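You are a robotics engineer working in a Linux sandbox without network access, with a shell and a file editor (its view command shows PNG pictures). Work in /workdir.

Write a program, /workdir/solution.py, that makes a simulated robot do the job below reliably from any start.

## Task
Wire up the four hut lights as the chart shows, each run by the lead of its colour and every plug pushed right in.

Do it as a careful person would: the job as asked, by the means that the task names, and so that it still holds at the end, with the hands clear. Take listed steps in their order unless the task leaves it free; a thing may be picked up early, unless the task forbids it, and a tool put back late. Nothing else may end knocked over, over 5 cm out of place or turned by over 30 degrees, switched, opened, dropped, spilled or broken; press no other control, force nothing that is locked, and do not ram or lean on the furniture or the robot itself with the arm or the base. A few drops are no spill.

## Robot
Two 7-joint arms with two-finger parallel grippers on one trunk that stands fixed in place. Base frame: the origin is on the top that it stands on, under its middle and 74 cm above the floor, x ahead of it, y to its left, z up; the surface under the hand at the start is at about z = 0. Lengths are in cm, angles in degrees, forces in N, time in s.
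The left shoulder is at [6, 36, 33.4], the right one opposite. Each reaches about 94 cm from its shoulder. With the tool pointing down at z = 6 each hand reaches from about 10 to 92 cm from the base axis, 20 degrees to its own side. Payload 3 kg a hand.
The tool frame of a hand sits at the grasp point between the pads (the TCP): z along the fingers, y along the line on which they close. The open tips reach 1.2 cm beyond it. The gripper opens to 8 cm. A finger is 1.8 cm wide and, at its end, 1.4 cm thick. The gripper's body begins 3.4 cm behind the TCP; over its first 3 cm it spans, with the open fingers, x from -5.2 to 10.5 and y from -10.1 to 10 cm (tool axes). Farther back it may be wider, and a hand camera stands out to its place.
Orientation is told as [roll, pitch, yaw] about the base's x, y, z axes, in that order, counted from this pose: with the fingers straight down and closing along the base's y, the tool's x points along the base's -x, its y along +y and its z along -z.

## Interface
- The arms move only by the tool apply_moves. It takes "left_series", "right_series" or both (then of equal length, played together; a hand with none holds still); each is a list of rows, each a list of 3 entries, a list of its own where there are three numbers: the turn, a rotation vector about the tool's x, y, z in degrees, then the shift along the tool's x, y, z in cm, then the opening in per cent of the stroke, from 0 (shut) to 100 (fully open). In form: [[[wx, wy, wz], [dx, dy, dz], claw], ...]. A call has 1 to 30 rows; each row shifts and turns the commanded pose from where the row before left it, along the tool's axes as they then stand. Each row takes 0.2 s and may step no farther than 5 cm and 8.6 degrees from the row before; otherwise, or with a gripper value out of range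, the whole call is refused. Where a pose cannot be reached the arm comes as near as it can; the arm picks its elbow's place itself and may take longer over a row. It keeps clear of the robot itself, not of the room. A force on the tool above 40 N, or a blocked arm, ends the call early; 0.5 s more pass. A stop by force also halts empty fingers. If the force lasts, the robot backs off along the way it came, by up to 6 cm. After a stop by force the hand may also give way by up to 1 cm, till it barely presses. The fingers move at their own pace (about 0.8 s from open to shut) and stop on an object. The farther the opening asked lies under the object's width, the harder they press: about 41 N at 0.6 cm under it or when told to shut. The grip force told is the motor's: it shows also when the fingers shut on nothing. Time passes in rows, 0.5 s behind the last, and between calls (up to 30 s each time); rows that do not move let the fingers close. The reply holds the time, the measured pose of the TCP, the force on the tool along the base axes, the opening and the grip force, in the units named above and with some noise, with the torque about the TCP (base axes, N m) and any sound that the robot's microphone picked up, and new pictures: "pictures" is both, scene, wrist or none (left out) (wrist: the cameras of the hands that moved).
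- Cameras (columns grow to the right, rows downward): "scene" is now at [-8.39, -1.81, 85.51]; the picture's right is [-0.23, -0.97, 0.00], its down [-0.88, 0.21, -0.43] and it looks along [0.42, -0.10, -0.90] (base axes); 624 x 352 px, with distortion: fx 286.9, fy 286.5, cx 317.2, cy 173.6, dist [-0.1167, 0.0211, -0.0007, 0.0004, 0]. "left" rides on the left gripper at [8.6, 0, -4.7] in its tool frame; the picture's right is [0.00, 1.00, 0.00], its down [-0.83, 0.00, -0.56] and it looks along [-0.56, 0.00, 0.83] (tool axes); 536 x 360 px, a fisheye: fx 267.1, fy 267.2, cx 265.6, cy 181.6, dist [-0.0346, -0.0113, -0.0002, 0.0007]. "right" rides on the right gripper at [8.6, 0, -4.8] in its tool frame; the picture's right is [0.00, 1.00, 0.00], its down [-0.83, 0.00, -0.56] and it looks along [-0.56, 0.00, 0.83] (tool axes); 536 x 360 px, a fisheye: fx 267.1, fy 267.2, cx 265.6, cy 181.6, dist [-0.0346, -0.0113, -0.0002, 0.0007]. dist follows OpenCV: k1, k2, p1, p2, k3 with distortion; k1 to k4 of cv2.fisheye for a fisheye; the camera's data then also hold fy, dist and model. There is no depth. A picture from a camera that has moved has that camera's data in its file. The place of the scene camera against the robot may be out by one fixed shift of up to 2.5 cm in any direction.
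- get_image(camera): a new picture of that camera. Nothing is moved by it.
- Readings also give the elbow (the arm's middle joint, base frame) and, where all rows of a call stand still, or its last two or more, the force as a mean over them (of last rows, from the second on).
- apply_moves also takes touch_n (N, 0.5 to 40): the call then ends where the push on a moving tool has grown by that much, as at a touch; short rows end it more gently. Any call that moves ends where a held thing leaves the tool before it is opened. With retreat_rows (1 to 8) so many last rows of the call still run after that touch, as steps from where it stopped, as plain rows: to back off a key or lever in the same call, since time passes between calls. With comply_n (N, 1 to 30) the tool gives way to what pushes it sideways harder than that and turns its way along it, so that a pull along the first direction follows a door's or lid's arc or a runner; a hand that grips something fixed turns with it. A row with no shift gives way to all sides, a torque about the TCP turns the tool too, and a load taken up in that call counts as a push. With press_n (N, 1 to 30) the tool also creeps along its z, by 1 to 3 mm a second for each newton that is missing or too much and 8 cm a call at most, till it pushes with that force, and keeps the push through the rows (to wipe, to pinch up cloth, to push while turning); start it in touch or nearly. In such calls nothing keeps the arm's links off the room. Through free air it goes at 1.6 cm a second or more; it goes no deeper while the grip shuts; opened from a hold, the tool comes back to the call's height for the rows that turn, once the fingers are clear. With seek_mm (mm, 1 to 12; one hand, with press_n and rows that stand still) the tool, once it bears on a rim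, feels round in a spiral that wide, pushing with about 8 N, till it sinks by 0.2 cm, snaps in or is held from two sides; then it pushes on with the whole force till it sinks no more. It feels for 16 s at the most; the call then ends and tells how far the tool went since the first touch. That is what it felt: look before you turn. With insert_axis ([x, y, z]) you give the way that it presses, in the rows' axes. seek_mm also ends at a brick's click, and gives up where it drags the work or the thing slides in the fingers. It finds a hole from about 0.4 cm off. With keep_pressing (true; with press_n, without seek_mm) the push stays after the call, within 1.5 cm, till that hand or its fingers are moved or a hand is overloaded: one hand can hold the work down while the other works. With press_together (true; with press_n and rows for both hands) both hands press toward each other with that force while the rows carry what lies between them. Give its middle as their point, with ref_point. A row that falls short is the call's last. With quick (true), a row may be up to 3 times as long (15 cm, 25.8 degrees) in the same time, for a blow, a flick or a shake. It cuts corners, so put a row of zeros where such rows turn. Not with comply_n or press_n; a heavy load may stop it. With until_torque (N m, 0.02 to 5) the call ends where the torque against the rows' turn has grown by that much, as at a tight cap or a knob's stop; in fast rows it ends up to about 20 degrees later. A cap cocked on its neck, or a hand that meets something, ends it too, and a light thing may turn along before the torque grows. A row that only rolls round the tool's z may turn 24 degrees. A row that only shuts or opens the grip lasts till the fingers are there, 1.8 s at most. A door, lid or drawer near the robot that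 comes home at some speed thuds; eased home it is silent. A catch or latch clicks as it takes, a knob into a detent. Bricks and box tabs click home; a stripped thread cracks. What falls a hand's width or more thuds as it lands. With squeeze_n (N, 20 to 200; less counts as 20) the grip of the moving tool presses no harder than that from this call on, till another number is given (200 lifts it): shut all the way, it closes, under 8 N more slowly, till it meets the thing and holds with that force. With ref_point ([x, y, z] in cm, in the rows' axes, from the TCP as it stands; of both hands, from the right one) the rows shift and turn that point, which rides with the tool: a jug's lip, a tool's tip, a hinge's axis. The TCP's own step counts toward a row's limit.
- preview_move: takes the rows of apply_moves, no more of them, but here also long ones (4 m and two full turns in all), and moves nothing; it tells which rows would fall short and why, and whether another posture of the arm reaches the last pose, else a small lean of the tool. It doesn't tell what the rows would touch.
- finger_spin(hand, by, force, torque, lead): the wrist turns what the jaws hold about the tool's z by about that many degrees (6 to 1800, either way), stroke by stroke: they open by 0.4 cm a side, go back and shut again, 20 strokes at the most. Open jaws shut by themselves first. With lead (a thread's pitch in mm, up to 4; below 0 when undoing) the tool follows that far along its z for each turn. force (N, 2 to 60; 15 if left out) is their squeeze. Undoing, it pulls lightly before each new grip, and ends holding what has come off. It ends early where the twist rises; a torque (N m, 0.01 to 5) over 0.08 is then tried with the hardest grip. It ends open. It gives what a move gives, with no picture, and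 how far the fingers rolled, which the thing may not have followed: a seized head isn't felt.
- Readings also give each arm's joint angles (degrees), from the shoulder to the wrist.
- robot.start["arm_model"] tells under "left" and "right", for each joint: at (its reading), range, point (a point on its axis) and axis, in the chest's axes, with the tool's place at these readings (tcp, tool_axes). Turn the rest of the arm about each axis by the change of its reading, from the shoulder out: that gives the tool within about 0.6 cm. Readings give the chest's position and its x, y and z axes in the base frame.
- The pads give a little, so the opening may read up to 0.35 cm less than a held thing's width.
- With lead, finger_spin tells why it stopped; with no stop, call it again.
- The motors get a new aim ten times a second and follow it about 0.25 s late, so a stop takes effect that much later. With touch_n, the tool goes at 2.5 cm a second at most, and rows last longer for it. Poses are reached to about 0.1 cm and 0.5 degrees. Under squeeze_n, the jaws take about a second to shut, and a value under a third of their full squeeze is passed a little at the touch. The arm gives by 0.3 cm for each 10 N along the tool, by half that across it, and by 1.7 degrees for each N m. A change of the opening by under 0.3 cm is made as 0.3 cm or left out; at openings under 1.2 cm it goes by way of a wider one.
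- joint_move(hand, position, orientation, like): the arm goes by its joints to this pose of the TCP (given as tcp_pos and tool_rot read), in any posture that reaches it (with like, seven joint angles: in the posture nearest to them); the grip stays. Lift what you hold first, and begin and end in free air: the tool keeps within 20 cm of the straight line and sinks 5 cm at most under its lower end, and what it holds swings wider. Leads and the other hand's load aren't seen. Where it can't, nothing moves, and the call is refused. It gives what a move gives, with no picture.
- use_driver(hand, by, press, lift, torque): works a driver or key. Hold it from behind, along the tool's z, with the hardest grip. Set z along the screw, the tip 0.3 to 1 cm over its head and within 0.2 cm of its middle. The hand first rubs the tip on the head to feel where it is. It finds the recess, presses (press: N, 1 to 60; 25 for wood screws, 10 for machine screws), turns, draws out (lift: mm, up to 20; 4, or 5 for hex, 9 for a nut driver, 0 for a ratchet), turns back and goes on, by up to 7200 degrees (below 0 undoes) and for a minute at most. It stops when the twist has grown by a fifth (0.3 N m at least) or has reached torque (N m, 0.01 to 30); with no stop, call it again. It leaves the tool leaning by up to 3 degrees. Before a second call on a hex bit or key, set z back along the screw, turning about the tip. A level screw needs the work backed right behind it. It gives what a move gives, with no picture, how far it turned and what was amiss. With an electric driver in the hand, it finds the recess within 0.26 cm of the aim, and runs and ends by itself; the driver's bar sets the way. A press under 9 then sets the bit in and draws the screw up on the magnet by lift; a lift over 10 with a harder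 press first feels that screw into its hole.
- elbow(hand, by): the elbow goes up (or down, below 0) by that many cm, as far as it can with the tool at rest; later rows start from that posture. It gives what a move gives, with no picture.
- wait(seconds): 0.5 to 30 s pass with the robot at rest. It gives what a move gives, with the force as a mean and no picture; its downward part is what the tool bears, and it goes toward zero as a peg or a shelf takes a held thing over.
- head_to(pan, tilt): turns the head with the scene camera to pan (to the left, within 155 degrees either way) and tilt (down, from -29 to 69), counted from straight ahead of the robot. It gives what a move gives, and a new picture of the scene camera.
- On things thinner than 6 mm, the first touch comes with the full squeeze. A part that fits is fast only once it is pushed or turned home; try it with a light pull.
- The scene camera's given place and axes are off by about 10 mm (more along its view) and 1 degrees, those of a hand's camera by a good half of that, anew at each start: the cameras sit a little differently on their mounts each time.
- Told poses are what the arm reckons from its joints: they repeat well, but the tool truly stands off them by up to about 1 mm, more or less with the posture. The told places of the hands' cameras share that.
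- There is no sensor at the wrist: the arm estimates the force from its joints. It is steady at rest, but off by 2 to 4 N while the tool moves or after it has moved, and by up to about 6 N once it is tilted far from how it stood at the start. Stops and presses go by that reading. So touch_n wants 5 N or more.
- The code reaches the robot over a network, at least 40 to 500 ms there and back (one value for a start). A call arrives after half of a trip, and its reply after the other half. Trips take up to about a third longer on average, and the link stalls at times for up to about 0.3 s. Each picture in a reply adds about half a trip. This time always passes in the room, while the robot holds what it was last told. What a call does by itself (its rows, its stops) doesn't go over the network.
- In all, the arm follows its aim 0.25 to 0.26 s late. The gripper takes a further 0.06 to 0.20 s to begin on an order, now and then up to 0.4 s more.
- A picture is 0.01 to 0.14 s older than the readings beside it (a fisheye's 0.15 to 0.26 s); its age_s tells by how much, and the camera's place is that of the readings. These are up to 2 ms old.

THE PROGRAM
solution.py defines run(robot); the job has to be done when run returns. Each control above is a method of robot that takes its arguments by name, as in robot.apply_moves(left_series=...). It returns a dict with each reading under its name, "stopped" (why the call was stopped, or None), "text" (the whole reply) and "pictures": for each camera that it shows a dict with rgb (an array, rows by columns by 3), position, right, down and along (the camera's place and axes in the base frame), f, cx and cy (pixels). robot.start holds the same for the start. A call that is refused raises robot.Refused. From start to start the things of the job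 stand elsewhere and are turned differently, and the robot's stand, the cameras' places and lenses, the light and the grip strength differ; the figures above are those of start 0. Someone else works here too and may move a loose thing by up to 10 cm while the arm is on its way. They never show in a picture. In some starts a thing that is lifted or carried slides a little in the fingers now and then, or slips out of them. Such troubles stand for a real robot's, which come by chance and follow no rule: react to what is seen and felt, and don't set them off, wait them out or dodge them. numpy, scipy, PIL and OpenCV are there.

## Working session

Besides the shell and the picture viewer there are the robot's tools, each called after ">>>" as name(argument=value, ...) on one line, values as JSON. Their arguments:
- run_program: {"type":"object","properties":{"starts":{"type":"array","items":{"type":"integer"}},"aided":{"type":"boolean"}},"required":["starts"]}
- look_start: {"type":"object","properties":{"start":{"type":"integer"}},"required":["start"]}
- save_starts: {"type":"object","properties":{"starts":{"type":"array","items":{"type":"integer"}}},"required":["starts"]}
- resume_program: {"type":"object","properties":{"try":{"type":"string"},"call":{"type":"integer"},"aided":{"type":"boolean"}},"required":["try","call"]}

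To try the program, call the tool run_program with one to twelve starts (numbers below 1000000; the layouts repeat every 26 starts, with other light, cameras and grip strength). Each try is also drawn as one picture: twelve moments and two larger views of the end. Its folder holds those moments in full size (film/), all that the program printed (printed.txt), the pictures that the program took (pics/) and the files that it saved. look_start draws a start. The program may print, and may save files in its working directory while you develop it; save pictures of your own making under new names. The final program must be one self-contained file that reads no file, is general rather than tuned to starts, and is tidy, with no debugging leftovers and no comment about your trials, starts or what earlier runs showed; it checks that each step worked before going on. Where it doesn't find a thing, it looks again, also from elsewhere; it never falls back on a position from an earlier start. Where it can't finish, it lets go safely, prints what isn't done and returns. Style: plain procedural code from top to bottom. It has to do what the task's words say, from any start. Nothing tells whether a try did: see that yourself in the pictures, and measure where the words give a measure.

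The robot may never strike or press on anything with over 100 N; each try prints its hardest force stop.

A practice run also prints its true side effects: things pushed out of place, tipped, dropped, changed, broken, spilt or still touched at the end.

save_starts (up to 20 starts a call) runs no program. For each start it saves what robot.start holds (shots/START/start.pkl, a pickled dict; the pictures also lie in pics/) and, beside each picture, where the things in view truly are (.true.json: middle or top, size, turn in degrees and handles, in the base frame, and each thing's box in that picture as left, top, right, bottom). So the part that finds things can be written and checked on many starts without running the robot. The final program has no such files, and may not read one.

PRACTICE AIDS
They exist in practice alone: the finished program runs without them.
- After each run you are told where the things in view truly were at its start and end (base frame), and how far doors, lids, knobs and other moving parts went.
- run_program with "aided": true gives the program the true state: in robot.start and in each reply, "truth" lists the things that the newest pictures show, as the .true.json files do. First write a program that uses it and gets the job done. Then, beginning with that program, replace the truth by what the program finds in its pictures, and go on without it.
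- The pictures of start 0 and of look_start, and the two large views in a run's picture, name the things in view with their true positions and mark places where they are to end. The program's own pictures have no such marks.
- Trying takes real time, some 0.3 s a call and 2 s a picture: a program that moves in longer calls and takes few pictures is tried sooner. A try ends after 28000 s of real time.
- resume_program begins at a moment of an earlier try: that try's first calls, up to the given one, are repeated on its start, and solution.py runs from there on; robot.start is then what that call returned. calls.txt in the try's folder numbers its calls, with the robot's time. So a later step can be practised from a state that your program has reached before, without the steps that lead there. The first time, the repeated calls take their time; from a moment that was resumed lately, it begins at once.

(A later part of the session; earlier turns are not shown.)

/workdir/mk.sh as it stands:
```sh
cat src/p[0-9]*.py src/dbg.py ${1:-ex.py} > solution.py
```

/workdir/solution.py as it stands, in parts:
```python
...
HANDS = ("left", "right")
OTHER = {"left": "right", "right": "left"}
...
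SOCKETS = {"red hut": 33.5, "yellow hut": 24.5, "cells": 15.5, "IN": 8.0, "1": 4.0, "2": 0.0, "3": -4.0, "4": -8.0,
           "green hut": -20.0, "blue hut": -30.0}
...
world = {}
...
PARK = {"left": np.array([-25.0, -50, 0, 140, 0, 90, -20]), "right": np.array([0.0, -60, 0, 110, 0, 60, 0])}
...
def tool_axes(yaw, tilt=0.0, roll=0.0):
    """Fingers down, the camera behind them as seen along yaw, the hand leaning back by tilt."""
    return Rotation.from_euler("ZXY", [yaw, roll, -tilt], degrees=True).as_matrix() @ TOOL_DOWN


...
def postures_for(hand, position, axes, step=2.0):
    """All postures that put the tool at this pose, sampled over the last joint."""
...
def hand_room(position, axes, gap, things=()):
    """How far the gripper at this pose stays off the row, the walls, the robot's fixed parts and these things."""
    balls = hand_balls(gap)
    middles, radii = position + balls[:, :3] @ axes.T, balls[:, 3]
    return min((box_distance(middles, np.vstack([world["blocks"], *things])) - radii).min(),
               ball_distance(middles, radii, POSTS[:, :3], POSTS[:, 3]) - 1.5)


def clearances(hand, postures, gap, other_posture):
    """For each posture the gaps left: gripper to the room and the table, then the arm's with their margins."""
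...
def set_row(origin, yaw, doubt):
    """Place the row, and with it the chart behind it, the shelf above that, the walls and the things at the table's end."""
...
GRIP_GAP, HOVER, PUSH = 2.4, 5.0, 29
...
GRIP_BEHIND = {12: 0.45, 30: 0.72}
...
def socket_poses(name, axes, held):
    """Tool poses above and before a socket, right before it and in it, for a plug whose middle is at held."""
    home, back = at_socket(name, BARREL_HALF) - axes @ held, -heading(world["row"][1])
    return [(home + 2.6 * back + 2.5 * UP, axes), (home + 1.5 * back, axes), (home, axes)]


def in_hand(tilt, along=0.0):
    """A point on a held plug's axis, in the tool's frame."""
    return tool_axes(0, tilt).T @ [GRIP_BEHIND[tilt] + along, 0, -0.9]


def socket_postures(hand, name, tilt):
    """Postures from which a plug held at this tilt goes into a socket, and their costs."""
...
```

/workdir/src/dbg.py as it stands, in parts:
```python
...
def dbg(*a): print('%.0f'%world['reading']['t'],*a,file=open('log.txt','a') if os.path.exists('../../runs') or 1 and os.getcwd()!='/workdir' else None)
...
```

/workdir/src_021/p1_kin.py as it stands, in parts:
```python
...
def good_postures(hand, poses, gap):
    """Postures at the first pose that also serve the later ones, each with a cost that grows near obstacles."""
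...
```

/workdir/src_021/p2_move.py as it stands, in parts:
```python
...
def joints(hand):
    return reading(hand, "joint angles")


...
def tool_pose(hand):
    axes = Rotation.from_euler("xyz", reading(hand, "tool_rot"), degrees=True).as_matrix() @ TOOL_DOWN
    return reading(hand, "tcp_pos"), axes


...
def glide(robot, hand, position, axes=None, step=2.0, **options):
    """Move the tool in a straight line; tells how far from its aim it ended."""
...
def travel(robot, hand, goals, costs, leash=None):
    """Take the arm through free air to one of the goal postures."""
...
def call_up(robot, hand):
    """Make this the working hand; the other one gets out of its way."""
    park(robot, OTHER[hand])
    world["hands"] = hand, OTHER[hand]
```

```bash
cd /workdir; cat lg.sh; sh lg.sh runs/022_start139 "TURN|SETBACK|press|came|force|refused|follow|wiggle" 170
```

```text
f=$1/log.txt; [ -f $f ] || f=$1/printed.txt
grep -v "stop .* \(the force on the tool changed\|it sank and bears\)" $f | sed 's/array(//g; s/np.float64//g; s/  */ /g' | grep -E "${2:-TURN|SETBACK|came|passed its|stopped}" | cut -c1-${3:-150}
94 TURN 0 yellow [30. 6.5] 93 left tow plug [30. 6.5] to [ 42.2 100.5] turn -180 tilt -12 tips 0.33 cost 2.33 cpu 1.7
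141 TURN 1 black [23.1 14.2] 90 left tow plug [23.1 14.2] to [35.3 94.5] turn -180 tilt -12 tips 0.33 cost 2.90 cpu 4.2
191 TURN 2 blue [34.4 52.3] 111 left tow plug [34.4 52.3] to [17.3 88.5] turn -180 tilt 8 tips 0.33 cost 3.09 cpu 6.0
191 SETBACK the left arm found no way
212 TURN 3 blue [34.3 52.4] 113 left tow plug [34.3 52.4] to [17.3 88.5] turn -180 tilt 8 tips 0.33 cost 4.41 cpu 4.3
255 TURN 4 red [19.2 32.9] 89 left tow cord [19.4 22.1] to [28.2 95.7] turn 9 tilt 8 tips -0.05 cost 4.91 cpu 5.9
310 TURN 5 green [17.5 8.8] 92 left tow cord [18.3 -5.4] to [24.4 21.5] turn 29 tilt 30 tips -0.05 cost 1.53 cpu 8.4
370 TURN 6 green [ 20.7 -17.2] -87 left green hut turn 20 tilt 30 tips 0.12 cost 2.06 cpu 3.3
438 wiggle False [0.59 0.57 0.48] 1.26 [-27.5 8.5 0.7]
454 wiggle False [0.59 0.17 0.58] 1.26 [-29.6 13.4 1.7]
456 SETBACK it did not go in
484 TURN 7 green [ 21.5 -16.8] -54 left tow plug [ 21.5 -16.8] to [ 14.4 -14.5] turn -180 tilt -12 tips 0.33 cost 2.15 cpu 1.9
529 TURN 8 green [ 14.2 -14.9] -40 left tow plug [ 14.2 -14.9] to [ 22.4 -11.5] turn -180 tilt 8 tips 0.33 cost 2.72 cpu 1.1
572 TURN 9 green [ 22.4 -11.7] -31 left green hut turn -20 tilt 30 tips 0.12 cost 2.74 cpu 0.8
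624 TURN 10 green [14.4 16. ] 93 right 4 turn 0 tilt 12 tips 0.12 cost 1.46 cpu 1.6
680 TURN 11 blue [32.6 38.1] -88 right tow plug [32.6 38.1] to [22.4 18.5] turn 0 tilt -12 tips 0.33 cost 4.34 cpu 3.0
743 TURN 12 blue [22.3 17.8] -78 left tow plug [22.3 17.8] to [22.4 -5.5] turn 160 tilt 30 tips 0.33 cost 0.20 cpu 1.1
788 TURN 13 blue [22.2 -6.1] -72 left tow plug [22.2 -6.1] to [ 24.4 -23.5] turn 0 tilt -12 tips 0.33 cost 3.83 cpu 9.2
837 TURN 14 red [27.5 68.8] 0 left tow cord [28.1 64. ] to [ 28.2 101.6] turn 104 tilt 8 tips -0.05 cost 3.99 cpu 0.7
848 stop left stopped in row 5 (left hand): the force on the tool passed its limit at 40 N (the readings are from after the stop); the commanded pose is now the mea
877 TURN 15 blue [ 22.9 -16.6] -91 left tow plug [ 22.9 -16.6] to [ 16.4 -11.5] turn 0 tilt 8 tips 0.33 cost 3.95 cpu 0.8
915 TURN 16 blue [ 16.3 -11.5] -87 left tow plug [ 16.3 -11.5] to [ 22.4 -11.5] turn 0 tilt 8 tips 0.33 cost 3.64 cpu 1.3
953 TURN 17 blue [ 22.4 -11.5] -78 left tow plug [ 22.4 -11.5] to [16.4 -8.5] turn 0 tilt 8 tips 0.33 cost 4.58 cpu 0.8
990 TURN 18 blue [16.3 -8.5] -78 left tow plug [16.3 -8.5] to [24.4 -8.5] turn 0 tilt 8 tips 0.33 cost 4.87 cpu 1.0
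1028 TURN 19 blue [24.2 -8.6] -72 left 2 turn 0 tilt 12 tips 0.12 cost 4.53 cpu 1.3
1074 TURN 20 blue [25.5 38. ] 78 left tow cord [22.3 9. ] to [20.4 -8.5] turn 5 tilt 8 tips -0.05 cost 6.85 cpu 2.5
1122 TURN 21 blue [23.7 20.8] 132 right tow plug [23.7 20.8] to [20.4 15.5] turn 0 tilt 8 tips 0.33 cost 6.49 cpu 1.4
1185 press again 2 left 12 1.23 [-0.54 -0.03 0.04] [-1.5 0.8 1.1]
1187 pressed [-0.07 0.01 -0.02] [-27.9 5.9 4.8] False
1209 TURN 23 blue [20.2 15.7] 60 right tow plug [20.2 15.7] to [22.4 3.5] turn -180 tilt 8 tips 0.33 cost 6.45 cpu 0.5
1277 TURN 24 blue [22.5 4.1] 21 left tow plug [22.5 4.1] to [22.4 -2.5] turn -180 tilt 8 tips 0.33 cost 6.20 cpu 0.5
1320 TURN 25 blue [22.3 -2.1] 1 left tow plug [22.3 -2.1] to [20.4 -8.5] turn -180 tilt 8 tips 0.33 cost 6.41 cpu 0.5
1363 TURN 26 blue [20.3 -8.3] -18 left tow plug [20.3 -8.3] to [20.4 0.5] turn -180 tilt 8 tips 0.33 cost 7.32 cpu 1.1
1411 TURN 27 blue [20.4 1.1] 19 left tow plug [20.4 1.1] to [18.4 -5.5] turn -180 tilt 8 tips 0.33 cost 7.75 cpu 0.6
1455 TURN 28 blue [18.3 -5.3] 6 left tow plug [18.3 -5.3] to [ 16.4 -14.5] turn -180 tilt 8 tips 0.33 cost 7.93 cpu 0.8
1498 TURN 29 blue [ 16.7 -14.3] -60 left tow plug [ 16.7 -14.3] to [18.4 -2.5] turn -180 tilt 8 tips 0.33 cost 8.48 cpu 0.9
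1541 TURN 30 blue [18.3 -2.5] 1 left tow plug [18.3 -2.5] to [18.4 6.5] turn -180 tilt 30 tips 0.33 cost 8.86 cpu 1.1
1588 TURN 31 blue [18.1 6.9] 40 right tow plug [18.1 6.9] to [20.4 12.5] turn -180 tilt 8 tips 0.33 cost 8.75 cpu 0.7
1638 TURN 32 blue [20.2 12.8] 53 right tow plug [20.2 12.8] to [18.4 3.5] turn -180 tilt 8 tips 0.33 cost 8.88 cpu 0.9
1690 TURN 33 blue [18.6 3.6] -2 right tow plug [18.6 3.6] to [16.4 9.5] turn -180 tilt 30 tips 0.33 cost 9.48 cpu 1.1
1746 TURN 34 blue [16.4 9.7] 38 right tow plug [16.4 9.7] to [24.4 0.5] turn -180 tilt 8 tips 0.33 cost 9.97 cpu 1.6
1802 TURN 35 blue [24.2 0.6] 8 right tow plug [24.2 0.6] to [16.4 12.5] turn 0 tilt -12 tips 0.33 cost 10.13 cpu 1.5
1844 TURN 36 black [30.5 41.5] -88 left IN turn 20 tilt 12 tips 0.12 cost 10.31 cpu 1.7
1895 TURN 37 black [23.3 45.7] 78 left tow plug [23.3 45.7] to [22.4 -2.5] turn 160 tilt 30 tips 0.33 cost 4.39 cpu 2.1
1903 follow off left [ -44.9 2.5 7. 166.9 15.1 40.1 -173.6] 0
1943 TURN 38 black [21.6 -3.5] -48 left cells turn 0 tilt 12 tips 0.12 cost 1.10 cpu 0.8
2007 TURN 39 yellow [34.6 47.6] -98 left 1 turn 0 tilt 12 tips 0.12 cost 9.47 cpu 1.8
2071 TURN 40 yellow [24.8 41.4] 79 left tow plug [24.8 41.4] to [18.4 -8.5] turn 160 tilt 30 tips 0.33 cost 4.52 cpu 2.7
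2122 TURN 41 yellow [18.9 -8.9] -108 left yellow hut turn -20 tilt 30 tips 0.12 cost 1.88 cpu 1.0
2152 stop left stopped in row 3 (left hand): the force on the tool passed its limit at 40 N (the readings are from after the stop); the commanded pose is now the mea
2172 TURN 42 red [23.7 57.5] -94 left 3 turn 0 tilt 12 tips 0.12 cost 9.69 cpu 1.8
2223 TURN 43 red [17.8 32.5] 89 right tow cord [18.3 24.6] to [24.4 9.5] turn 1 tilt 30 tips -0.05 cost 5.66 cpu 1.5
2281 TURN 44 red [23.4 17. ] 108 right tow plug [23.4 17. ] to [22.4 9.5] turn 0 tilt 8 tips 0.33 cost 4.58 cpu 1.1
2325 TURN 45 red [22.4 10.5] 48 left red hut turn 20 tilt 30 tips 0.33 cost 2.82 cpu 0.7
2379 TURN 46 blue [14.3 10.3] 42 right tow plug [14.3 10.3] to [ 20.4 -14.5] turn -180 tilt 30 tips 0.33 cost 12.24 cpu 1.1
2430 TURN 47 blue [ 21.3 -13.7] -159 left tow cord [ 17. -11.] to [ 16.4 -17.5] turn 81 tilt 8 tips -0.05 cost 12.01 cpu 0.6
2482 TURN 48 blue [ 20.5 -18.7] 39 left tow plug [ 20.5 -18.7] to [24.4 6.5] turn -180 tilt 8 tips 0.33 cost 11.58 cpu 0.8
2528 TURN 49 blue [24.5 6.5] 112 left tow plug [24.5 6.5] to [ 20.4 -14.5] turn -180 tilt -12 tips 0.33 cost 11.62 cpu 1.4
2579 TURN 50 blue [ 20.5 -14.5] -12 left tow plug [ 20.5 -14.5] to [ 24.4 -20.5] turn 0 tilt 8 tips 0.33 cost 11.95 cpu 0.5
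2618 TURN 51 blue [ 23.9 -19.8] -16 left tow plug [ 23.9 -19.8] to [24.4 12.5] turn -180 tilt 8 tips 0.33 cost 12.81 cpu 1.1
2664 TURN 52 blue [24.7 12.1] 11 right tow plug [24.7 12.1] to [16.4 12.5] turn 0 tilt 8 tips 0.33 cost 12.61 cpu 0.7
2710 TURN 53 blue [16.4 13. ] 52 right tow plug [16.4 13. ] to [22.4 9.5] turn -180 tilt 8 tips 0.33 cost 13.52 cpu 0.8
2761 TURN 54 blue [22.5 10. ] 43 left tow plug [22.5 10. ] to [ 24.4 -14.5] turn -180 tilt 8 tips 0.33 cost 13.49 cpu 1.0
2804 TURN 55 blue [ 24.3 -14.3] -52 left tow plug [ 24.3 -14.3] to [ 12.4 -14.5] turn -180 tilt -12 tips 0.33 cost 13.49 cpu 1.2
2851 TURN 56 blue [ 12.7 -14.1] -100 left tow plug [ 12.7 -14.1] to [ 20.4 -11.5] turn 0 tilt 8 tips 0.33 cost 14.45 cpu 1.0
2891 TURN 57 blue [ 20.3 -11.4] -49 left tow cord [20.1 -6.6] to [ 14.4 -11.5] turn -81 tilt 30 tips -0.05 cost 14.66 cpu 0.6
2937 TURN 58 blue [ 11.8 -15.1] -103 left tow cord [ 22.3 -10.1] to [16.4 0.5] turn -67 tilt 8 tips -0.05 cost 15.32 cpu 0.4
2989 press again 2 left 12 0.0 [-0.5 0.05 -0.02] [-0.4 -0.9 1.5]
2991 came out 2
3007 TURN 60 blue [25.7 -5. ] -29 left 2 turn 0 tilt 12 tips 0.33 cost 6.43 cpu 0.5
3054 TURN 61 blue [ 7.8 -6.6] -149 left tow cord [16.3 -8.4] to [ 20.4 -20.5] turn -31 tilt 8 tips -0.05 cost 15.57 cpu 0.7
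3098 TURN 62 blue [ 6.4 -5.1] 168 left tow cord [11.4 -4.5] to [ 16.4 -14.5] turn 31 tilt 30 tips -0.05 cost 17.03 cpu 0.8
3142 TURN 63 blue [ 14.7 -16.5] -106 left tow plug [ 14.7 -16.5] to [24.4 -8.5] turn 0 tilt 8 tips 0.33 cost 15.78 cpu 1.1
3181 TURN 64 blue [23.8 -8. ] 18 left tow cord [ 21. -15.1] to [ 12.4 -14.5] turn -122 tilt 8 tips -0.05 cost 16.24 cpu 0.5
3222 TURN 65 blue [27.8 -8.4] 36 left tow plug [27.8 -8.4] to [ 24.4 -23.5] turn -180 tilt -12 tips 0.33 cost 16.52 cpu 1.2
3266 TURN 66 blue [ 24.6 -23.9] -49 left tow plug [ 24.6 -23.9] to [24.4 -8.5] turn 20 tilt 8 tips 0.33 cost 16.70 cpu 0.8
3305 TURN 67 blue [24.5 -8.5] 24 left tow plug [24.5 -8.5] to [ 12.4 -11.5] turn -160 tilt 8 tips 0.33 cost 16.98 cpu 1.0
3349 TURN 68 blue [ 12.3 -13. ] -85 left tow cord [ 9.1 -8.3] to [16.4 -5.5] turn -139 tilt 30 tips -0.05 cost 18.02 cpu 0.8
3394 TURN 69 blue [ 19.2 -12.4] -67 left tow plug [ 19.2 -12.4] to [ 12.4 -11.5] turn -180 tilt 30 tips 0.33 cost 17.18 cpu 0.8
```

```bash
cd /workdir; cat ld.py; grep -n -B6 -A4 "passed its limit" runs/022_start139/log.txt | cut -c1-200; sed -n 1,400p runs/022_start139/log.txt | awk '$1>=370 && $1<=460' | cut -c1-220; python - <<'E'
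from solution import *
world.update({"reading":{'t':0},"refused": {hand: np.full((1, 7), 999.0) for hand in HANDS}})
for o in ((34.45,-8.5),(39.45,-8.5),(39.45,-13.5),(39.45,-18.5)):
    world["socket postures"]={}
    set_row(np.array([*o,0.]),0,0)
    print(o)
    for n in SOCKETS:
        print('  %-11s'%n,*['%s%d: %3d %5.2f |'%(h[0],t,len(socket_postures(h,n,t)[1]),socket_postures(h,n,t)[1].min(initial=9)) for h in HANDS for t in GRIP_BEHIND])
E
```

```text
import sys,glob,os
exec(open('/workdir/solution.py').read())
def load_turn(d,t,remark=False):
    D=pickle.load(open(f'{d}/turn{t:02d}.pkl','rb'))
    world.clear();world.update({"tried":[],"refused":{h:np.full((1,7),999.) for h in HANDS}});world.update(D['world']);world['reading']=D['reading'];world['socket postures']={}
    set_row(*world['row'],0)
    return D,map_table([mark_colours(v) for v in D['views']] if remark else D['views'])
if __name__=='__main__':
    from mont import mont
    ims=[]
    for t in map(int,sys.argv[2:]):
        D,T=load_turn(sys.argv[1],t);world.setdefault('berths',share_out_berths(T));t0=time.process_time();w=choose_step(T)
        if w: say_way(t,w,time.process_time()-t0)
        ims.append(draw_turn(t,T,w))
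    mont(ims,2,'v/a.png',0.9)
68-754 hover fit [-0.05  0.12 -0.09] -6 0.88
69-760 shut 1.25 short 0.07 [22.14 17.18  1.79] [ 2.4 -1.8  0.7]
70-788 TURN 13 blue [22.2 -6.1] -72 left tow plug [22.2 -6.1] to [ 24.4 -23.5] turn 0 tilt -12 tips 0.33 cost 3.83 cpu 9.2
71-805 hover fit [ 0.04 -0.01 -0.  ] 0 0.95
72-811 shut 1.23 short 0.07 [22.32 -6.21  1.67] [ 1.  -0.6  1.3]
73-837 TURN 14 red [27.5 68.8] 0 left tow cord [28.1 64. ] to [ 28.2 101.6] turn 104 tilt 8 tips -0.05 cost 3.99 cpu 0.7
74:848 stop left stopped in row 5 (left hand): the force on the tool passed its limit at 40 N (the readings are from after the stop); the commanded pose is now the mea
75-849 shut 0.21 short 0.09 [28.15 63.81  1.34] [0.5 0.3 1.1]
76-877 TURN 15 blue [ 22.9 -16.6] -91 left tow plug [ 22.9 -16.6] to [ 16.4 -11.5] turn 0 tilt 8 tips 0.33 cost 3.95 cpu 0.8
77-885 hover fit [0.02 0.02 0.  ] 1 0.95
78-891 shut 1.22 short 0.08 [ 23.03 -16.52   1.61] [-1.5  0.4  0.1]
--
183-2071 TURN 40 yellow [24.8 41.4] 79 left tow plug [24.8 41.4] to [18.4 -8.5] turn 160 tilt 30 tips 0.33 cost 4.52 cpu 2.7
184-2082 hover fit [ 0.02 -0.09 -0.15] 0 0.93
185-2087 shut 1.23 short 0.11 [25.11 41.93  1.8 ] [ 0.8  1.2 -0.2]
186-2122 TURN 41 yellow [18.9 -8.9] -108 left yellow hut turn -20 tilt 30 tips 0.12 cost 1.88 cpu 1.0
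187-2130 hover fit [-0.02 -0.03 -0.14] 0 1.0
188-2135 shut 1.26 short 0.10 [19.38 -8.34  1.61] [0.1 1.9 0.7]
189:2152 stop left stopped in row 3 (left hand): the force on the tool passed its limit at 40 N (the readings are from after the stop); the commanded pose is now the mea
190-2152 seek yellow hut [ 0.05 -0.03  0.09] 1.25 [-0.7 -1.   1.4] ['h: [0.89, -0.07, 0.14]', 'heard: snap']
191-2172 no carry
192-2172 no route for red left 3 [23.75 57.7   0.7 ] -94 30
193-2172 TURN 42 red [23.7 57.5] -94 left 3 turn 0 tilt 12 tips 0.12 cost 9.69 cpu 1.8
370 no carry
370 no route for green left green hut [ 20.69 -16.97   0.7 ] -87 30
370 no carry
370 no route for green left green hut [ 20.69 -16.97   0.7 ] -107 30
370 TURN 6 green [ 20.7 -17.2] -87 left green hut turn 20 tilt 30 tips 0.12 cost 2.06 cpu 3.3
384 hover fit [0.03 0.01 0.  ] 0 0.9
390 shut 1.26 short 0.13 [ 20.5  -16.58   1.68] [0.2 2.2 0.3]
416 seek green hut [-0.42  0.09  0.32] 1.25 [-8.1  0.9 -3.8] ['ch: [0.44, 0.09, 0.32]']
433 stop left stopped in row 3 (left hand): it sank and bears again, or is held from two sides; the commanded pose is now the measured one
433 seek green hut [0.57 0.58 0.47] 1.25 [-2.8  0.9 -1.2] ['ch: [1.48, 0.58, 0.53]']
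438 wiggle False [0.59 0.57 0.48] 1.26 [-27.5   8.5   0.7]
450 stop left stopped in row 3 (left hand): it sank and bears again, or is held from two sides; the commanded pose is now the measured one
450 seek green hut [0.58 0.19 0.58] 1.25 [-2.5  0.  -1.1] ['ch: [0.62, 0.16, 0.63]']
454 wiggle False [0.59 0.17 0.58] 1.26 [-29.6  13.4   1.7]
456 SETBACK it did not go in
(34.45, -8.5)
  red hut     l12:   0  9.00 | l30:  76  1.15 | r12:   0  9.00 | r30:   0  9.00 |
  yellow hut  l12:   0  9.00 | l30: 206  0.30 | r12:   0  9.00 | r30:  27  0.85 |
  cells       l12: 703  0.56 | l30: 270  0.36 | r12: 400  0.50 | r30: 106  0.49 |
  IN          l12: 636  0.22 | l30: 202  0.37 | r12: 616  0.24 | r30: 182  0.32 |
  1           l12: 585  0.06 | l30: 164  0.46 | r12: 679  0.27 | r30: 201  0.26 |
  2           l12: 527  0.06 | l30: 141  0.46 | r12: 711  0.29 | r30: 231  0.26 |
  3           l12: 464  0.13 | l30: 106  0.54 | r12: 737  0.43 | r30: 213  0.31 |
  4           l12: 391  0.37 | l30:  72  0.69 | r12: 645  0.69 | r30: 198  0.30 |
  green hut   l12:   0  9.00 | l30:   5  1.57 | r12:   0  9.00 | r30:  36  2.19 |
  blue hut    l12:   0  9.00 | l30:   0  9.00 | r12:   0  9.00 | r30:   0  9.00 |
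(39.45, -8.5)
  red hut     l12:   0  9.00 | l30: 152  0.27 | r12:   0  9.00 | r30:  94  0.86 |
  yellow hut  l12:   0  9.00 | l30: 381  0.14 | r12:   0  9.00 | r30:  99  0.48 |
  cells       l12: 698  0.55 | l30: 391  0.35 | r12: 384  0.48 | r30: 214  0.49 |
  IN          l12: 684  0.12 | l30: 326  0.48 | r12: 588  0.13 | r30: 274  0.41 |
  1           l12: 602  0.05 | l30: 240  0.48 | r12: 649  0.20 | r30: 314  0.27 |
  2           l12: 563  0.04 | l30: 245  0.48 | r12: 729  0.27 | r30: 278  0.24 |
  3           l12: 475  0.12 | l30: 193  0.44 | r12: 767  0.28 | r30: 295  0.22 |
  4           l12: 380  0.36 | l30: 165  0.45 | r12: 801  0.46 | r30: 242  0.13 |
  green hut   l12:   0  9.00 | l30:  81  0.50 | r12:   0  9.00 | r30: 149  0.63 |
  blue hut    l12:   0  9.00 | l30:  41  0.95 | r12:   0  9.00 | r30:  68  1.24 |
(39.45, -13.5)
  red hut     l12:   0  9.00 | l30: 290  0.16 | r12:   0  9.00 | r30: 105  0.48 |
  yellow hut  l12:   0  9.00 | l30: 363  0.30 | r12:   0  9.00 | r30: 151  0.52 |
  cells       l12: 608  0.54 | l30: 303  0.39 | r12: 519  0.49 | r30: 305  0.48 |
  IN          l12: 590  0.10 | l30: 240  0.51 | r12: 684  0.26 | r30: 361  0.25 |
  1           l12: 541  0.04 | l30: 250  0.47 | r12: 745  0.27 | r30: 287  0.24 |
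  2           l12: 459  0.04 | l30: 188  0.42 | r12: 782  0.30 | r30: 320  0.19 |
  3           l12: 370  0.12 | l30: 150  0.39 | r12: 818  0.38 | r30: 240  0.10 |
  4           l12: 314  0.36 | l30:  93  0.38 | r12: 769  0.65 | r30: 219  0.15 |
  green hut   l12:   0  9.00 | l30:  56  0.61 | r12:   0  9.00 | r30: 102  0.83 |
  blue hut    l12:   0  9.00 | l30:  18  1.30 | r12:   0  9.00 | r30:  85  0.86 |
(39.45, -18.5)
  red hut     l12:   0  9.00 | l30: 378  0.17 | r12:   0  9.00 | r30: 106  0.48 |
  yellow hut  l12:   0  9.00 | l30: 400  0.36 | r12:   0  9.00 | r30: 216  0.54 |
  cells       l12: 506  0.49 | l30: 297  0.57 | r12: 617  0.55 | r30: 284  0.34 |
  IN          l12: 528  0.10 | l30: 225  0.45 | r12: 777  0.37 | r30: 299  0.25 |
  1           l12: 451  0.04 | l30: 178  0.41 | r12: 804  0.30 | r30: 336  0.16 |
  2           l12: 361  0.05 | l30: 138  0.37 | r12: 849  0.43 | r30: 261  0.09 |
  3           l12: 301  0.12 | l30:  89  0.38 | r12: 745  0.42 | r30: 208  0.13 |
  4           l12: 233  0.37 | l30:  81  0.47 | r12: 618  0.63 | r30: 166  0.33 |
  green hut   l12:   0  9.00 | l30:  41  0.88 | r12:   0  9.00 | r30: 101  0.70 |
  blue hut    l12:   0  9.00 | l30:   0  9.00 | r12:   0  9.00 | r30: 242  0.41 |
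```

```bash
cd /workdir; cat > bh.py <<'E'
from solution import *
world.update({"reading":{'t':0},"refused": {hand: np.full((1, 7), 999.0) for hand in HANDS}})
GRIP_BEHIND[25]=1.25
set_row(np.array([34.45,-8.5,0.]),0,0)
for name in ('blue hut','green hut'):
  for h in HANDS:
    for tilt in (25,30):
        for roll in range(-32,33,8):
            poses=socket_poses(name,tool_axes(0,tilt,roll),in_hand(tilt))
            line='%s %s t%d r%3d room %.2f '%(name,h,tilt,roll,hand_room(*poses[-1],GRIP_GAP))
            for p in (poses[0],poses[-1]):
                q=postures_for(h,*p)
                if not len(q): line+=' none |';continue
                c=clearances(h,q,GRIP_GAP,PARK[OTHER[h]])[:,:7];i=c[:,2:].min(1).argmax()
                line+=' %s %s|'%(c[i].round(1),q[i].round().astype(int) if p is poses[0] else '')
            print(line)
E
python bh.py | sed 's/  */ /g' | head -36
```

```text
blue hut left t25 r-32 room -0.03 [ 2.6 3. 5.8 -2.7 28.1 0.1 0.2] [ 92 58 -26 91 -25 1 117]| [-0. 0.5 2.8 -1.2 28.8 2.2 0.2] |
blue hut left t25 r-24 room -0.03 [ 2.6 3.6 6.1 -0.2 28.4 -0.6 1.8] [ 86 55 -17 87 -31 13 113]| [-0. 1.1 3.1 1. 28.9 1.7 1.8] |
blue hut left t25 r-16 room -0.03 [ 2.6 3.9 6.5 -1.1 29.8 -1.7 6.6] [ 87 56 -17 83 -20 24 101]| [-0. 1.4 3.3 0.9 30. 0.7 5.8] |
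blue hut left t25 r -8 room -0.03 [ 2.6 4.2 6.5 1.2 30.2 -2.1 6.6] [ 79 57 -5 75 -30 39 101]| [-0. 1.7 3.6 4.9 30.1 0.2 5. ] |
blue hut left t25 r 0 room -0.03 [ 2.6 4.6 4.7 10.3 30. -2.5 4.2] [ 53 71 43 62 -74 68 107]| [-0. 2.1 3.9 11. 30.4 -0.6 5. ] |
blue hut left t25 r 8 room -0.03 [ 2.6 4.2 3. 5.2 31.4 -5.8 8.2] [ 62 74 36 48 -64 76 97]| [-0. 1.7 3. 4. 31.8 -4. 7.2] |
blue hut left t25 r 16 room -0.03 none | none |
blue hut left t25 r 24 room -0.03 none | none |
blue hut left t25 r 32 room -0.03 none | none |
blue hut left t30 r-32 room -0.02 [ 2.6 2.8 6.2 5. 26.8 -0.5 0.2] [ 72 54 -1 83 -80 19 -207]| [-0. 0.3 3. 7. 27.5 2. 0.2] |
blue hut left t30 r-24 room -0.02 [ 2.6 3.6 6.4 -2.6 28.6 -2.1 0.2] [ 92 57 -24 86 -30 14 117]| [-0. 1.1 3.5 -1.3 29.1 0.4 0.2] |
blue hut left t30 r-16 room -0.02 [ 2.6 3.9 6.8 -3. 29.8 -3.2 5. ] [ 92 58 -23 82 -21 24 105]| [-0. 1.4 3.6 -0.3 29.8 -0.7 3.4] |
blue hut left t30 r -8 room -0.02 [ 2.6 4.2 6.4 -3.3 31. -3.7 8.2] [ 92 60 -22 75 -16 36 97]| [-0. 1.7 3.9 -0.2 30.9 -1.2 6.6] |
blue hut left t30 r 0 room -0.02 [ 2.7 4.5 4.7 4.1 30.4 -3.4 5. ] [ 68 63 15 64 -52 58 105]| [-0. 2. 4.2 8.7 30.4 -1.1 4.2] |
blue hut left t30 r 8 room -0.02 [ 2.6 4.2 3.1 4.4 31.3 -5.7 7.4] [ 64 73 32 49 -65 75 99]| [-0. 1.7 3.1 6.4 31.5 -4.1 5.2] |
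blue hut left t30 r 16 room -0.02 none | none |
blue hut left t30 r 24 room -0.02 none | none |
blue hut left t30 r 32 room -0.02 none | none |
blue hut right t25 r-32 room -0.03 [ 2.6 3. 5.8 4.7 -0.3 20.3 2.1] [ 103 38 -73 167 -141 6 -191]| [-0. 0.5 3. 7.9 3.2 22.1 4.5] |
blue hut right t25 r-24 room -0.03 [ 2.6 3.6 6.1 15. -2.6 29.7 0.5] [ 97 20 -83 171 -143 16 -205]| [-0. 1.1 3.1 17.9 1.9 31.4 2.6] |
blue hut right t25 r-16 room -0.03 [ 2.6 3.9 4.9 19. -4.5 34. 0.6] [ 93 13 -85 171 -159 16 -195]| [-0. 1.4 3.3 19.5 1.7 39.1 1.8] |
blue hut right t25 r -8 room -0.03 [ 2.6 4.2 0.1 19.5 -4.5 44.1 -0.6] [-117 2 107 172 -164 18 -209]| [-0. 1.7 0.1 19.5 1. 46.6 -0.6] |
blue hut right t25 r 0 room -0.03 [ 2.6 4.6 4.7 14.7 -5. 29.7 -0.6] [ 100 18 -84 174 154 22 -133]| [-0. 2.1 3.9 19.5 -1.1 38. -0.3] |
blue hut right t25 r 8 room -0.03 [ 2.6 4.2 2.2 19.5 0.1 42.1 0. ] [ 152 1 -156 172 150 19 -151]| [-0. 1.7 1.8 18.9 2.2 43.7 2.3] |
blue hut right t25 r 16 room -0.03 [ 2.6 3.9 -1.9 19.5 -2.6 46.9 0.1] [-107 8 94 172 137 18 -147]| [-0. 1.4 1.4 18.9 2.6 43.7 1.6] |
blue hut right t25 r 24 room -0.03 [ 2.2 3.6 -3.9 19.5 -0.2 47.8 -0.5] [-111 11 92 174 119 21 -133]| [-0. 1.1 -0.8 19.5 3.7 46.7 1.6] |
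blue hut right t25 r 32 room -0.03 [ 1.6 3. -7.1 19.5 -0. 48.9 -0.6] [-112 17 85 174 102 23 -123]| [-0. 0.5 -3.6 19.5 3.7 48.3 1.8] |
blue hut right t30 r-32 room -0.02 [ 2.6 2.8 6.2 3.9 -0.8 19.8 1.5] [ 105 37 -72 169 -142 12 -187]| [-0. 0.3 3.5 6.4 2.7 21. 3.9] |
blue hut right t30 r-24 room -0.02 [ 2.6 3.6 6.4 16.2 -3.1 31.3 -0.4] [ 99 16 -85 174 -145 23 -205]| [-0. 1.1 3.5 17.5 1.4 31.2 2.3] |
blue hut right t30 r-16 room -0.02 [ 2.6 3.9 6.8 -4.1 -4.9 17.7 -0.6] [123 54 -55 174 157 24 -85]| [-0. 1.4 3.6 19.1 0.3 41.2 1. ] |
blue hut right t30 r -8 room -0.02 none | [-0. 1.7 3.9 -1.8 -2.2 17.2 0.9] |
blue hut right t30 r 0 room -0.02 none | [-0. 2. 4.2 -1. -1.8 17.5 -0.4] |
blue hut right t30 r 8 room -0.02 [ 2.6 4.2 1. 19.5 -1.4 42.3 -0.6] [ 157 2 -164 174 154 24 -157]| [-0. 1.7 1. 18.9 0.9 43.5 1.6] |
blue hut right t30 r 16 room -0.02 [ 2.6 3.9 -2.6 19.5 -3.1 47.4 -0.3] [-109 9 92 173 142 22 -155]| [-0. 1.4 0.8 19. 1. 42.9 1.1] |
blue hut right t30 r 24 room -0.02 [ 2.4 3.6 -5. 19.5 -0.6 48.2 -0.4] [-110 13 87 174 126 24 -143]| [-0. 1.1 -0.4 19.3 2. 42.1 0.6] |
blue hut right t30 r 32 room -0.02 [ 1.8 2.8 -6.4 19.5 0. 48.6 -0.6] [-110 15 81 174 110 28 -131]| [-0. 0.3 -3.1 19.3 3.8 46. 1.2] |
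```

```bash
cd /workdir; grep -h refused runs/0[12]*/log.txt | tail -12 | sed 's/  */ /g'; cat > ex.py <<'E'

_cl=clearances
def clearances(*a):
    return _cl(*a)+[0,0,0,0,world.get('slack',0),world.get('slack',0),0.3*bool(world.get('slack',0)),0]
def wire_up(robot):
    GRIP_BEHIND[25]=1.25
    world['slack']=3.0
    for h,tilt,roll in (('left',25,-16),('left',25,-8),('left',25,0),('left',30,-16),('left',30,-8),('right',25,8),('right',25,12),('right',30,10)):
        try:
            call_up(robot,h)
            poses=socket_poses('blue hut',tool_axes(world['row'][1],tilt,roll),in_hand(tilt))
            poses[0]=(poses[2][0]+[-1.6,0,2.2],poses[0][1])
            q,c=good_postures(h,poses,GRIP_GAP)
            dbg('EXP',h,tilt,roll,len(q))
            if not len(q): continue
            travel(robot,h,q,c)
            dbg('at',joints(h),_cl(h,joints(h),2.4,joints(OTHER[h]))[0,:7].round(1))
            for p in (poses[1],(poses[2][0]-[0.3,0,0],poses[2][1]),poses[0],(poses[2][0]+[-2.6,0,2.5],poses[0][1]),(poses[2][0]+[-3.6,0,2.5],poses[0][1]),poses[0]):
                s=glide(robot,h,*p,step=1.0,touch_n=8)
                dbg('  short %.2f'%s,(tool_pose(h)[0]-p[0]).round(2),'rot %.1f'%np.degrees(Rotation.from_matrix(tool_pose(h)[1].T@p[1]).magnitude()),joints(h).round(),_cl(h,joints(h),2.4,joints(OTHER[h]))[0,:7].round(1),[l[:150] for l in world['reading']['text'].split('\n') if not l.startswith(('t:','left_','right_','chest','head'))])
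        except Setback as why: dbg('SETBACK',why)
E
sh mk.sh
```

```text
357 refused right [ 16. -39. 6. 104. 11. 70. 26.] [ 0. -60. 0. 110. 0. 60. 0.] [ 4.1 75.8 6.5 18.9 26.7 37.6 15. ]
471 refused right [ 23. -20. 23. 97. 3. 77. 40.] [ 0. -60. 0. 110. 0. 60. 0.] [ 2.5 64.1 5.2 15.7 26.7 17.3 15. ]
473 refused right [ 11. -40. 12. 103. 2. 69. 20.] [ 0. -60. 0. 110. 0. 60. 0.] [ 3.8 75.1 8.2 18.1 26.7 36.7 15. ]
1233 refused right [ 26. -20. 21. 99. 3. 68. 32.] [ 5. -52. 4. 108. 1. 62. 6.] [ 2.1 65.7 4.5 15.5 27.3 16.4 18.1]
949 refused right [ 14. -39. 11. 101. 3. 66. 16.] [ 0. -60. 0. 110. 0. 60. 0.] [ 3.9 76.8 8. 18. 26.7 36.9 15. ]
1095 refused right [ 19. -32. 16. 100. 2. 66. 23.] [ 0. -60. 0. 110. 0. 60. 0.] [ 3.4 73.6 6.8 16.5 26.7 28.4 15. ]
1217 refused right [ 17. -37. 13. 103. 4. 65. 20.] [ 0. -60. 0. 110. 0. 60. 0.] [ 3.5 74.2 7.5 17.5 26.7 33.2 15. ]
128 refused left [ 48. 18. 9. 142. 141. -11. 60.] [ 30. -10. 18. 160. 150. -3. 39.] [ 2.3 5.2 5.8 13.2 7.1 23.9 4.8]
703 refused right [ 17. -36. 12. 103. 5. 66. 17.] [ 0. -60. 0. 110. 0. 60. 0.] [ 3.6 74.3 7.4 17.7 26.7 33.4 15. ]
814 refused right [ 35. -35. 4. 134. 12. 56. 31.] [ 4. -71. 1. 138. 1. 61. -3.] [ 2.3 49. 3.2 18.9 20. 28. 10.7]
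815 refused right [ 19. -53. 3. 136. 7. 59. 14.] [ 4. -71. 1. 138. 1. 61. -3.] [ 4.2 58.8 3.5 18.9 20. 37.7 10.7]
1330 refused right [ 16. -36. 14. 103. 4. 66. 20.] [ 0. -60. 0. 110. 0. 60. 0.] [ 3.5 73.7 7.4 17.3 26.7 32.4 15. ]
```

>>> run_program(starts=[9])

```text
start 9: the program ran to its end; ended at 177 s after 126 calls; force stops 0; side effects: none; picture: runs/023_start9/film.png
truly, at the start (base frame, cm): black lead middle [23.7, -12.3, 0.3]; black plug middle [23.2, 14.3, 0.7], turned 0.0 degrees; black plug middle [24.3, -38.9, 0.7], turned -178.0 degrees; yellow lead middle [30.1, -19.9, 0.3]; yellow plug middle [30.1, 6.6, 0.7], turned -1.0 degrees; yellow plug middle [30.0, -46.4, 0.7], turned -179.0 degrees; blue lead middle [30.1, -2.5, 0.3]; blue plug middle [28.5, 24.0, 0.7], turned -176.0 degrees; blue plug middle [31.4, -29.1, 0.7], turned -1.0 degrees; red lead middle [19.3, 6.3, 0.3]; red plug middle [19.3, 32.9, 0.7], turned -8.0 degrees; red plug middle [19.3, -20.3, 0.7], turned -10.0 degrees; green lead middle [18.2, -17.7, 0.3]; green plug middle [17.5, 8.9, 0.7], turned -4.0 degrees; wiring chart middle [54.2, -6.9, 13.3], turned -87.0 degrees
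truly, at the end (base frame, cm): black lead middle [23.7, -12.3, 0.3]; black plug middle [23.2, 14.3, 0.7], turned 0.0 degrees; black plug middle [24.3, -38.9, 0.7], turned -178.0 degrees; yellow lead middle [30.1, -19.9, 0.3]; yellow plug middle [30.1, 6.6, 0.7], turned -1.0 degrees; yellow plug middle [30.0, -46.4, 0.7], turned -179.0 degrees; blue lead middle [30.1, -2.5, 0.3]; blue plug middle [28.5, 24.0, 0.7], turned -176.0 degrees; blue plug middle [31.4, -29.1, 0.7], turned -1.0 degrees; red lead middle [19.3, 6.3, 0.3]; red plug middle [19.3, 32.9, 0.7], turned -8.0 degrees; red plug middle [19.3, -20.3, 0.7], turned -10.0 degrees; green lead middle [18.2, -17.7, 0.3]; green plug middle [17.5, 8.9, 0.7], turned -4.0 degrees
Not done: no plug is in red hut, yellow hut, cells, IN, 1, 2, 3, 4, green hut, blue hut.
```

```bash
cd /workdir; sed 's/  */ /g' runs/023_start9/log.txt | cut -c1-260
```

```text
82 mount [-0.35 0.04 -0.87 0.73 0.13 0.17] 920 0.16
82 mount [-0.48 -0.04 -0.17 0.01 0.45 0.21] 1420 0.14
82 row [34.48 -8.48 0. ] -0.02 [0.23 0.5 0.35 0.5 0.5 0.5 0.5 0.5 0.12 0.13] [0.08 0.03 0.03 0.01 0. 0.01 0.02 0.02 0.06 0.09]
89 chart ['yellow', 'blue', 'red', 'green'] [0.09, 0.1, 0.1] [0.58, 0.76, 0.49, 0.7] [0.01, 0.11, 0.01, 0.19]
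89 EXP left 25 -16 7
93 at [ 74.9 55.6 -2.6 80.2 -39.9 27.7 110.4] [ 1.5 3.6 5.4 3.3 28.8 -0.6 2.8]
95 short 0.11 [-0.08 -0.06 -0.04] rot 0.2 [ 75. 59. -3. 78. -40. 27. 111.] [ 1.5 1.3 4.7 2.8 29.1 -0.8 2.5] ["left joints allow a turn about the tool's z of: [330.0, -10.0]"]
96 short 0.05 [ 0.04 0.03 -0.03] rot 0.5 [ 74. 59. -3. 77. -40. 28. 110.] [ 0.2 1.4 3.5 3.3 29.4 0.4 3.1] ["left joints allow a turn about the tool's z of: [330.0, -20.0]"]
98 short 0.07 [-0. -0. -0.07] rot 0.4 [ 75. 56. -3. 80. -40. 27. 110.] [ 1.5 3.6 5.4 3.2 28.9 -0.7 2.8] ["left joints allow a turn about the tool's z of: [330.0, -20.0]"]
99 short 0.07 [-0.01 -0.03 0.06] rot 0.3 [ 76. 55. -3. 81. -40. 28. 111.] [ 2.6 4. 6.6 2.8 28.8 -1.8 2.5] ["left joints allow a turn about the tool's z of: [70.0, -10.0]"]
100 short 0.62 [0.62 0.02 0.02] rot 0.3 [ 77. 55. -3. 81. -40. 28. 112.] [ 3. 3.9 6.9 2.7 28.7 -2.1 2.3] ["left hand out of reach, approached as far as the arm can: row 1 (row 1: the arm would meet the robot's body; short by 0.6 cm and 0.0 degrees)", "left joi
101 short 0.04 [ 0.02 -0.02 0.03] rot 0.4 [ 75. 56. -3. 80. -40. 27. 110.] [ 1.6 3.7 5.5 3.1 28.9 -0.7 2.9] ["left joints allow a turn about the tool's z of: [330.0, -20.0]"]
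101 EXP left 25 -8 18
103 at [ 68.2 58.8 9.4 72.3 -45.8 43. 106.6] [ 1.6 3.9 5.9 5. 29.6 -1.2 4.4]
104 short 0.09 [-0.02 -0.05 0.07] rot 0.1 [ 69. 62. 9. 71. -46. 42. 107.] [ 1.4 1.8 4.9 4.7 29.8 -1.2 4.2] ["left joints allow a turn about the tool's z of: [320.0, -10.0]"]
106 short 0.13 [ 0.03 0.08 -0.09] rot 0.1 [ 68. 62. 9. 70. -46. 42. 106.] [ 0.3 1.6 3.8 5.1 30. -0.1 4.6] ["left joints allow a turn about the tool's z of: [320.0, -10.0]"]
107 short 0.07 [-0.02 -0.06 0.04] rot 0.1 [ 68. 59. 9. 72. -46. 43. 106.] [ 1.6 4. 6. 4.9 29.6 -1.2 4.4] ["left joints allow a turn about the tool's z of: [320.0, -20.0]"]
108 short 0.08 [ 0.07 0.04 -0.01] rot 0.1 [ 69. 58. 9. 74. -46. 43. 107.] [ 2.6 4.2 6.6 4.7 29.5 -2.1 4.1] ["left joints allow a turn about the tool's z of: [80.0, -20.0]"]
110 short 0.53 [0.53 0.02 0.06] rot 0.1 [ 70. 58. 9. 74. -46. 43. 108.] [ 3.1 4.2 6.6 4.5 29.4 -2.6 3.8] ["left hand out of reach, approached as far as the arm can: row 2 (row 2: the arm would meet the robot's body; short by 0.5 cm and 0.0 degrees)", "left joi
111 short 0.08 [-0.02 0.01 -0.07] rot 0.5 [ 68. 59. 9. 73. -45. 42. 106.] [ 1.6 3.9 5.9 4.9 29.6 -1.2 4.6] ["left joints allow a turn about the tool's z of: [320.0, -20.0]"]
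111 EXP left 25 0 8
113 at [ 57.5 67.9 32.9 61.3 -63.8 63.2 104.5] [ 1.6 4.3 4.7 8.4 30.3 -2. 5.2]
115 short 0.08 [-0.04 0.07 -0.02] rot 0.1 [ 58. 70. 32. 60. -64. 62. 105.] [ 1.5 2.1 4.8 8. 30.4 -1.8 5. ] ["left joints allow a turn about the tool's z of: [310.0, -10.0]"]
116 short 0.05 [ 0.04 -0.02 -0.03] rot 0.4 [ 58. 71. 32. 58. -64. 62. 104.] [ 0.3 2.1 4.3 7.9 30.6 -1.3 5.6] ["left joints allow a turn about the tool's z of: [310.0, -10.0]"]
118 short 0.07 [-0.03 -0.05 0.03] rot 0.3 [ 58. 68. 32. 61. -63. 63. 104.] [ 1.6 4.3 4.7 8.2 30.3 -2. 5.3] ["left joints allow a turn about the tool's z of: [310.0, -10.0]"]
119 short 0.05 [-0. 0.04 0.04] rot 0.2 [ 58. 67. 32. 63. -63. 63. 105.] [ 2.7 4.7 4.7 8. 30.1 -2.7 4.9] ["left joints allow a turn about the tool's z of: [80.0, -10.0]"]
120 short 0.59 [ 0.59 0.03 -0.03] rot 0.2 [ 58. 66. 32. 63. -63. 63. 106.] [ 3. 4.6 4.7 7.9 30.1 -2.9 4.7] ["left hand out of reach, approached as far as the arm can: row 1 (row 1: the arm would meet the robot's body; short by 0.5 cm and 0.0 degrees)", "left j
121 short 0.05 [-0.04 0.02 -0.02] rot 0.6 [ 58. 68. 32. 61. -62. 64. 104.] [ 1.6 4.2 4.6 8. 30.4 -2.3 5.4] ["left joints allow a turn about the tool's z of: [310.0, -10.0]"]
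121 EXP left 30 -16 2
124 at [ 76.5 56.4 -4.3 78.9 -46.3 29.7 116.9] [ 1.5 3.6 5.6 2.6 28.7 -2.1 0.2]
126 short 0.04 [-0.04 -0.01 0. ] rot 0.4 [ 80. 60. -10. 78. -41. 27. 116.] [ 1.5 1.4 5.2 0.8 29.2 -2.2 0.6] ["left joints allow a turn about the tool's z of: [330.0, -10.0]"]
127 short 0.03 [-0. 0.01 0.02] rot 0.2 [ 81. 60. -12. 77. -37. 26. 112.] [ 0.3 1.4 3.9 0.7 29.4 -0.9 2. ] ["left joints allow a turn about the tool's z of: [330.0, -10.0]"]
128 short 0.04 [-0. 0.01 -0.04] rot 0.3 [ 86. 58. -16. 80. -31. 26. 110.] [ 1.6 3.5 5.7 -0.8 29.4 -2.3 2.9] ["left joints allow a turn about the tool's z of: [330.0, -10.0]"]
129 short 0.03 [ 0.03 -0.02 0. ] rot 0.3 [ 89. 57. -19. 82. -28. 25. 109.] [ 2.6 3.8 6.8 -1.9 29.4 -3.2 3.5] ["left joints allow a turn about the tool's z of: [70.0, -10.0]"]
130 short 0.17 [0.15 0.07 0.05] rot 0.3 [ 90. 56. -19. 83. -28. 25. 109.] [ 3.5 3.9 7.6 -2. 29.3 -3.9 3.4] ["left joints allow a turn about the tool's z of: [60.0, -10.0]"]
132 short 0.12 [-0.06 -0.03 -0.1 ] rot 0.4 [ 88. 58. -18. 81. -27. 25. 107.] [ 1.6 3.4 5.7 -1.4 29.6 -2.2 4.1] ["left joints allow a turn about the tool's z of: [330.0, -10.0]"]
132 EXP left 30 -8 12
135 at [ 70.8 59.1 6.5 71.9 -49.8 44.1 110.9] [ 1.7 3.8 6.2 3.9 29.5 -2.9 2.6]
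136 short 0.03 [0.02 0.02 0.02] rot 0.1 [ 71. 62. 6. 70. -50. 43. 112.] [ 1.5 1.7 5.4 3.7 29.7 -2.7 2.4] ["left joints allow a turn about the tool's z of: [320.0, 0.0]"]
137 short 0.10 [ 0.09 0. -0.04] rot 0.4 [ 70. 62. 6. 69. -50. 42. 110.] [ 0.1 1.6 4. 4.2 29.9 -1.3 3. ] ["left joints allow a turn about the tool's z of: [320.0, -10.0]"]
139 short 0.08 [-0.07 -0.04 -0.01] rot 0.1 [ 71. 59. 6. 72. -49. 44. 111.] [ 1.6 4. 6.2 3.9 29.5 -2.7 2.7] ["left joints allow a turn about the tool's z of: [320.0, -10.0]"]
140 short 0.07 [0.06 0. 0.04] rot 0.1 [ 72. 58. 6. 73. -49. 44. 112.] [ 2.5 4.2 6.5 3.7 29.4 -3.6 2.4] ["left joints allow a turn about the tool's z of: [80.0, -10.0]"]
141 short 0.03 [ 0.03 0.01 -0. ] rot 0.1 [ 72. 58. 6. 74. -50. 44. 112.] [ 3.6 4.2 6.4 3.3 29.3 -4.6 2. ] ["left joints allow a turn about the tool's z of: [70.0, -10.0]"]
143 short 0.04 [0.01 0.03 0.03] rot 0.4 [ 71. 59. 6. 72. -49. 43. 111.] [ 1.5 4. 6. 4. 29.5 -2.6 2.7] ["left joints allow a turn about the tool's z of: [320.0, -10.0]"]
154 EXP right 25 8 2
163 refused right [ 10. -13. -6. 170. 146. -4. -142.] [ 25. 1. -28. 171. 150. 19. -151.] [ 1.6 3.9 2.2 18.9 1.3 43.1 1.1]
164 refused right [ 17. -6. -16. 170. 149. 8. -147.] [ 25. 1. -28. 171. 150. 19. -151.] [ 1.6 3.9 2.2 18.9 1.3 44.6 1.1]
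164 refused right [ 17. -6. -16. 170. 149. 8. -147.] [ 25. 1. -28. 171. 150. 19. -151.] [ 1.6 3.9 2.2 18.9 1.3 44.6 1.1]
164 refused right [ 17. -6. -16. 170. 149. 8. -147.] [ 25. 1. -28. 171. 150. 19. -151.] [ 1.6 3.9 2.2 18.9 1.3 44.6 1.1]
164 refused right [ 17. -6. -16. 170. 149. 8. -147.] [ 25. 1. -28. 171. 150. 19. -151.] [ 1.6 3.9 2.2 18.9 1.3 44.6 1.1]
164 refused right [ 17. -6. -16. 170. 149. 8. -147.] [ 25. 1. -28. 171. 150. 19. -151.] [ 1.6 3.9 2.2 18.9 1.3 44.6 1.1]
164 SETBACK the right arm found no way
164 EXP right 25 12 6
164 no route right [ 16.6 -6.2 -16.5 170.4 148.9 7.5 -147.3] 6 [[ 79. 2. -82. 172. 140. 22. -139.]] [-25. -50.1 0.1 140.1 0.1 89.9 -19.9]
164 SETBACK the right arm found no way
164 EXP right 30 10 0
169 refused right [ 6. -31. 2. 170. 130. -1. -127.] [ 1. -78. -1. 160. 27. 57. -27.] [ 2.4 19.3 2.2 19. 6. 40.9 1.4]
171 refused right [ 4. -55. 1. 165. 78. 27. -77.] [ 1. -78. -1. 160. 27. 57. -27.] [ 2.4 37.4 2.2 19. 14.3 41.5 3.3]
```

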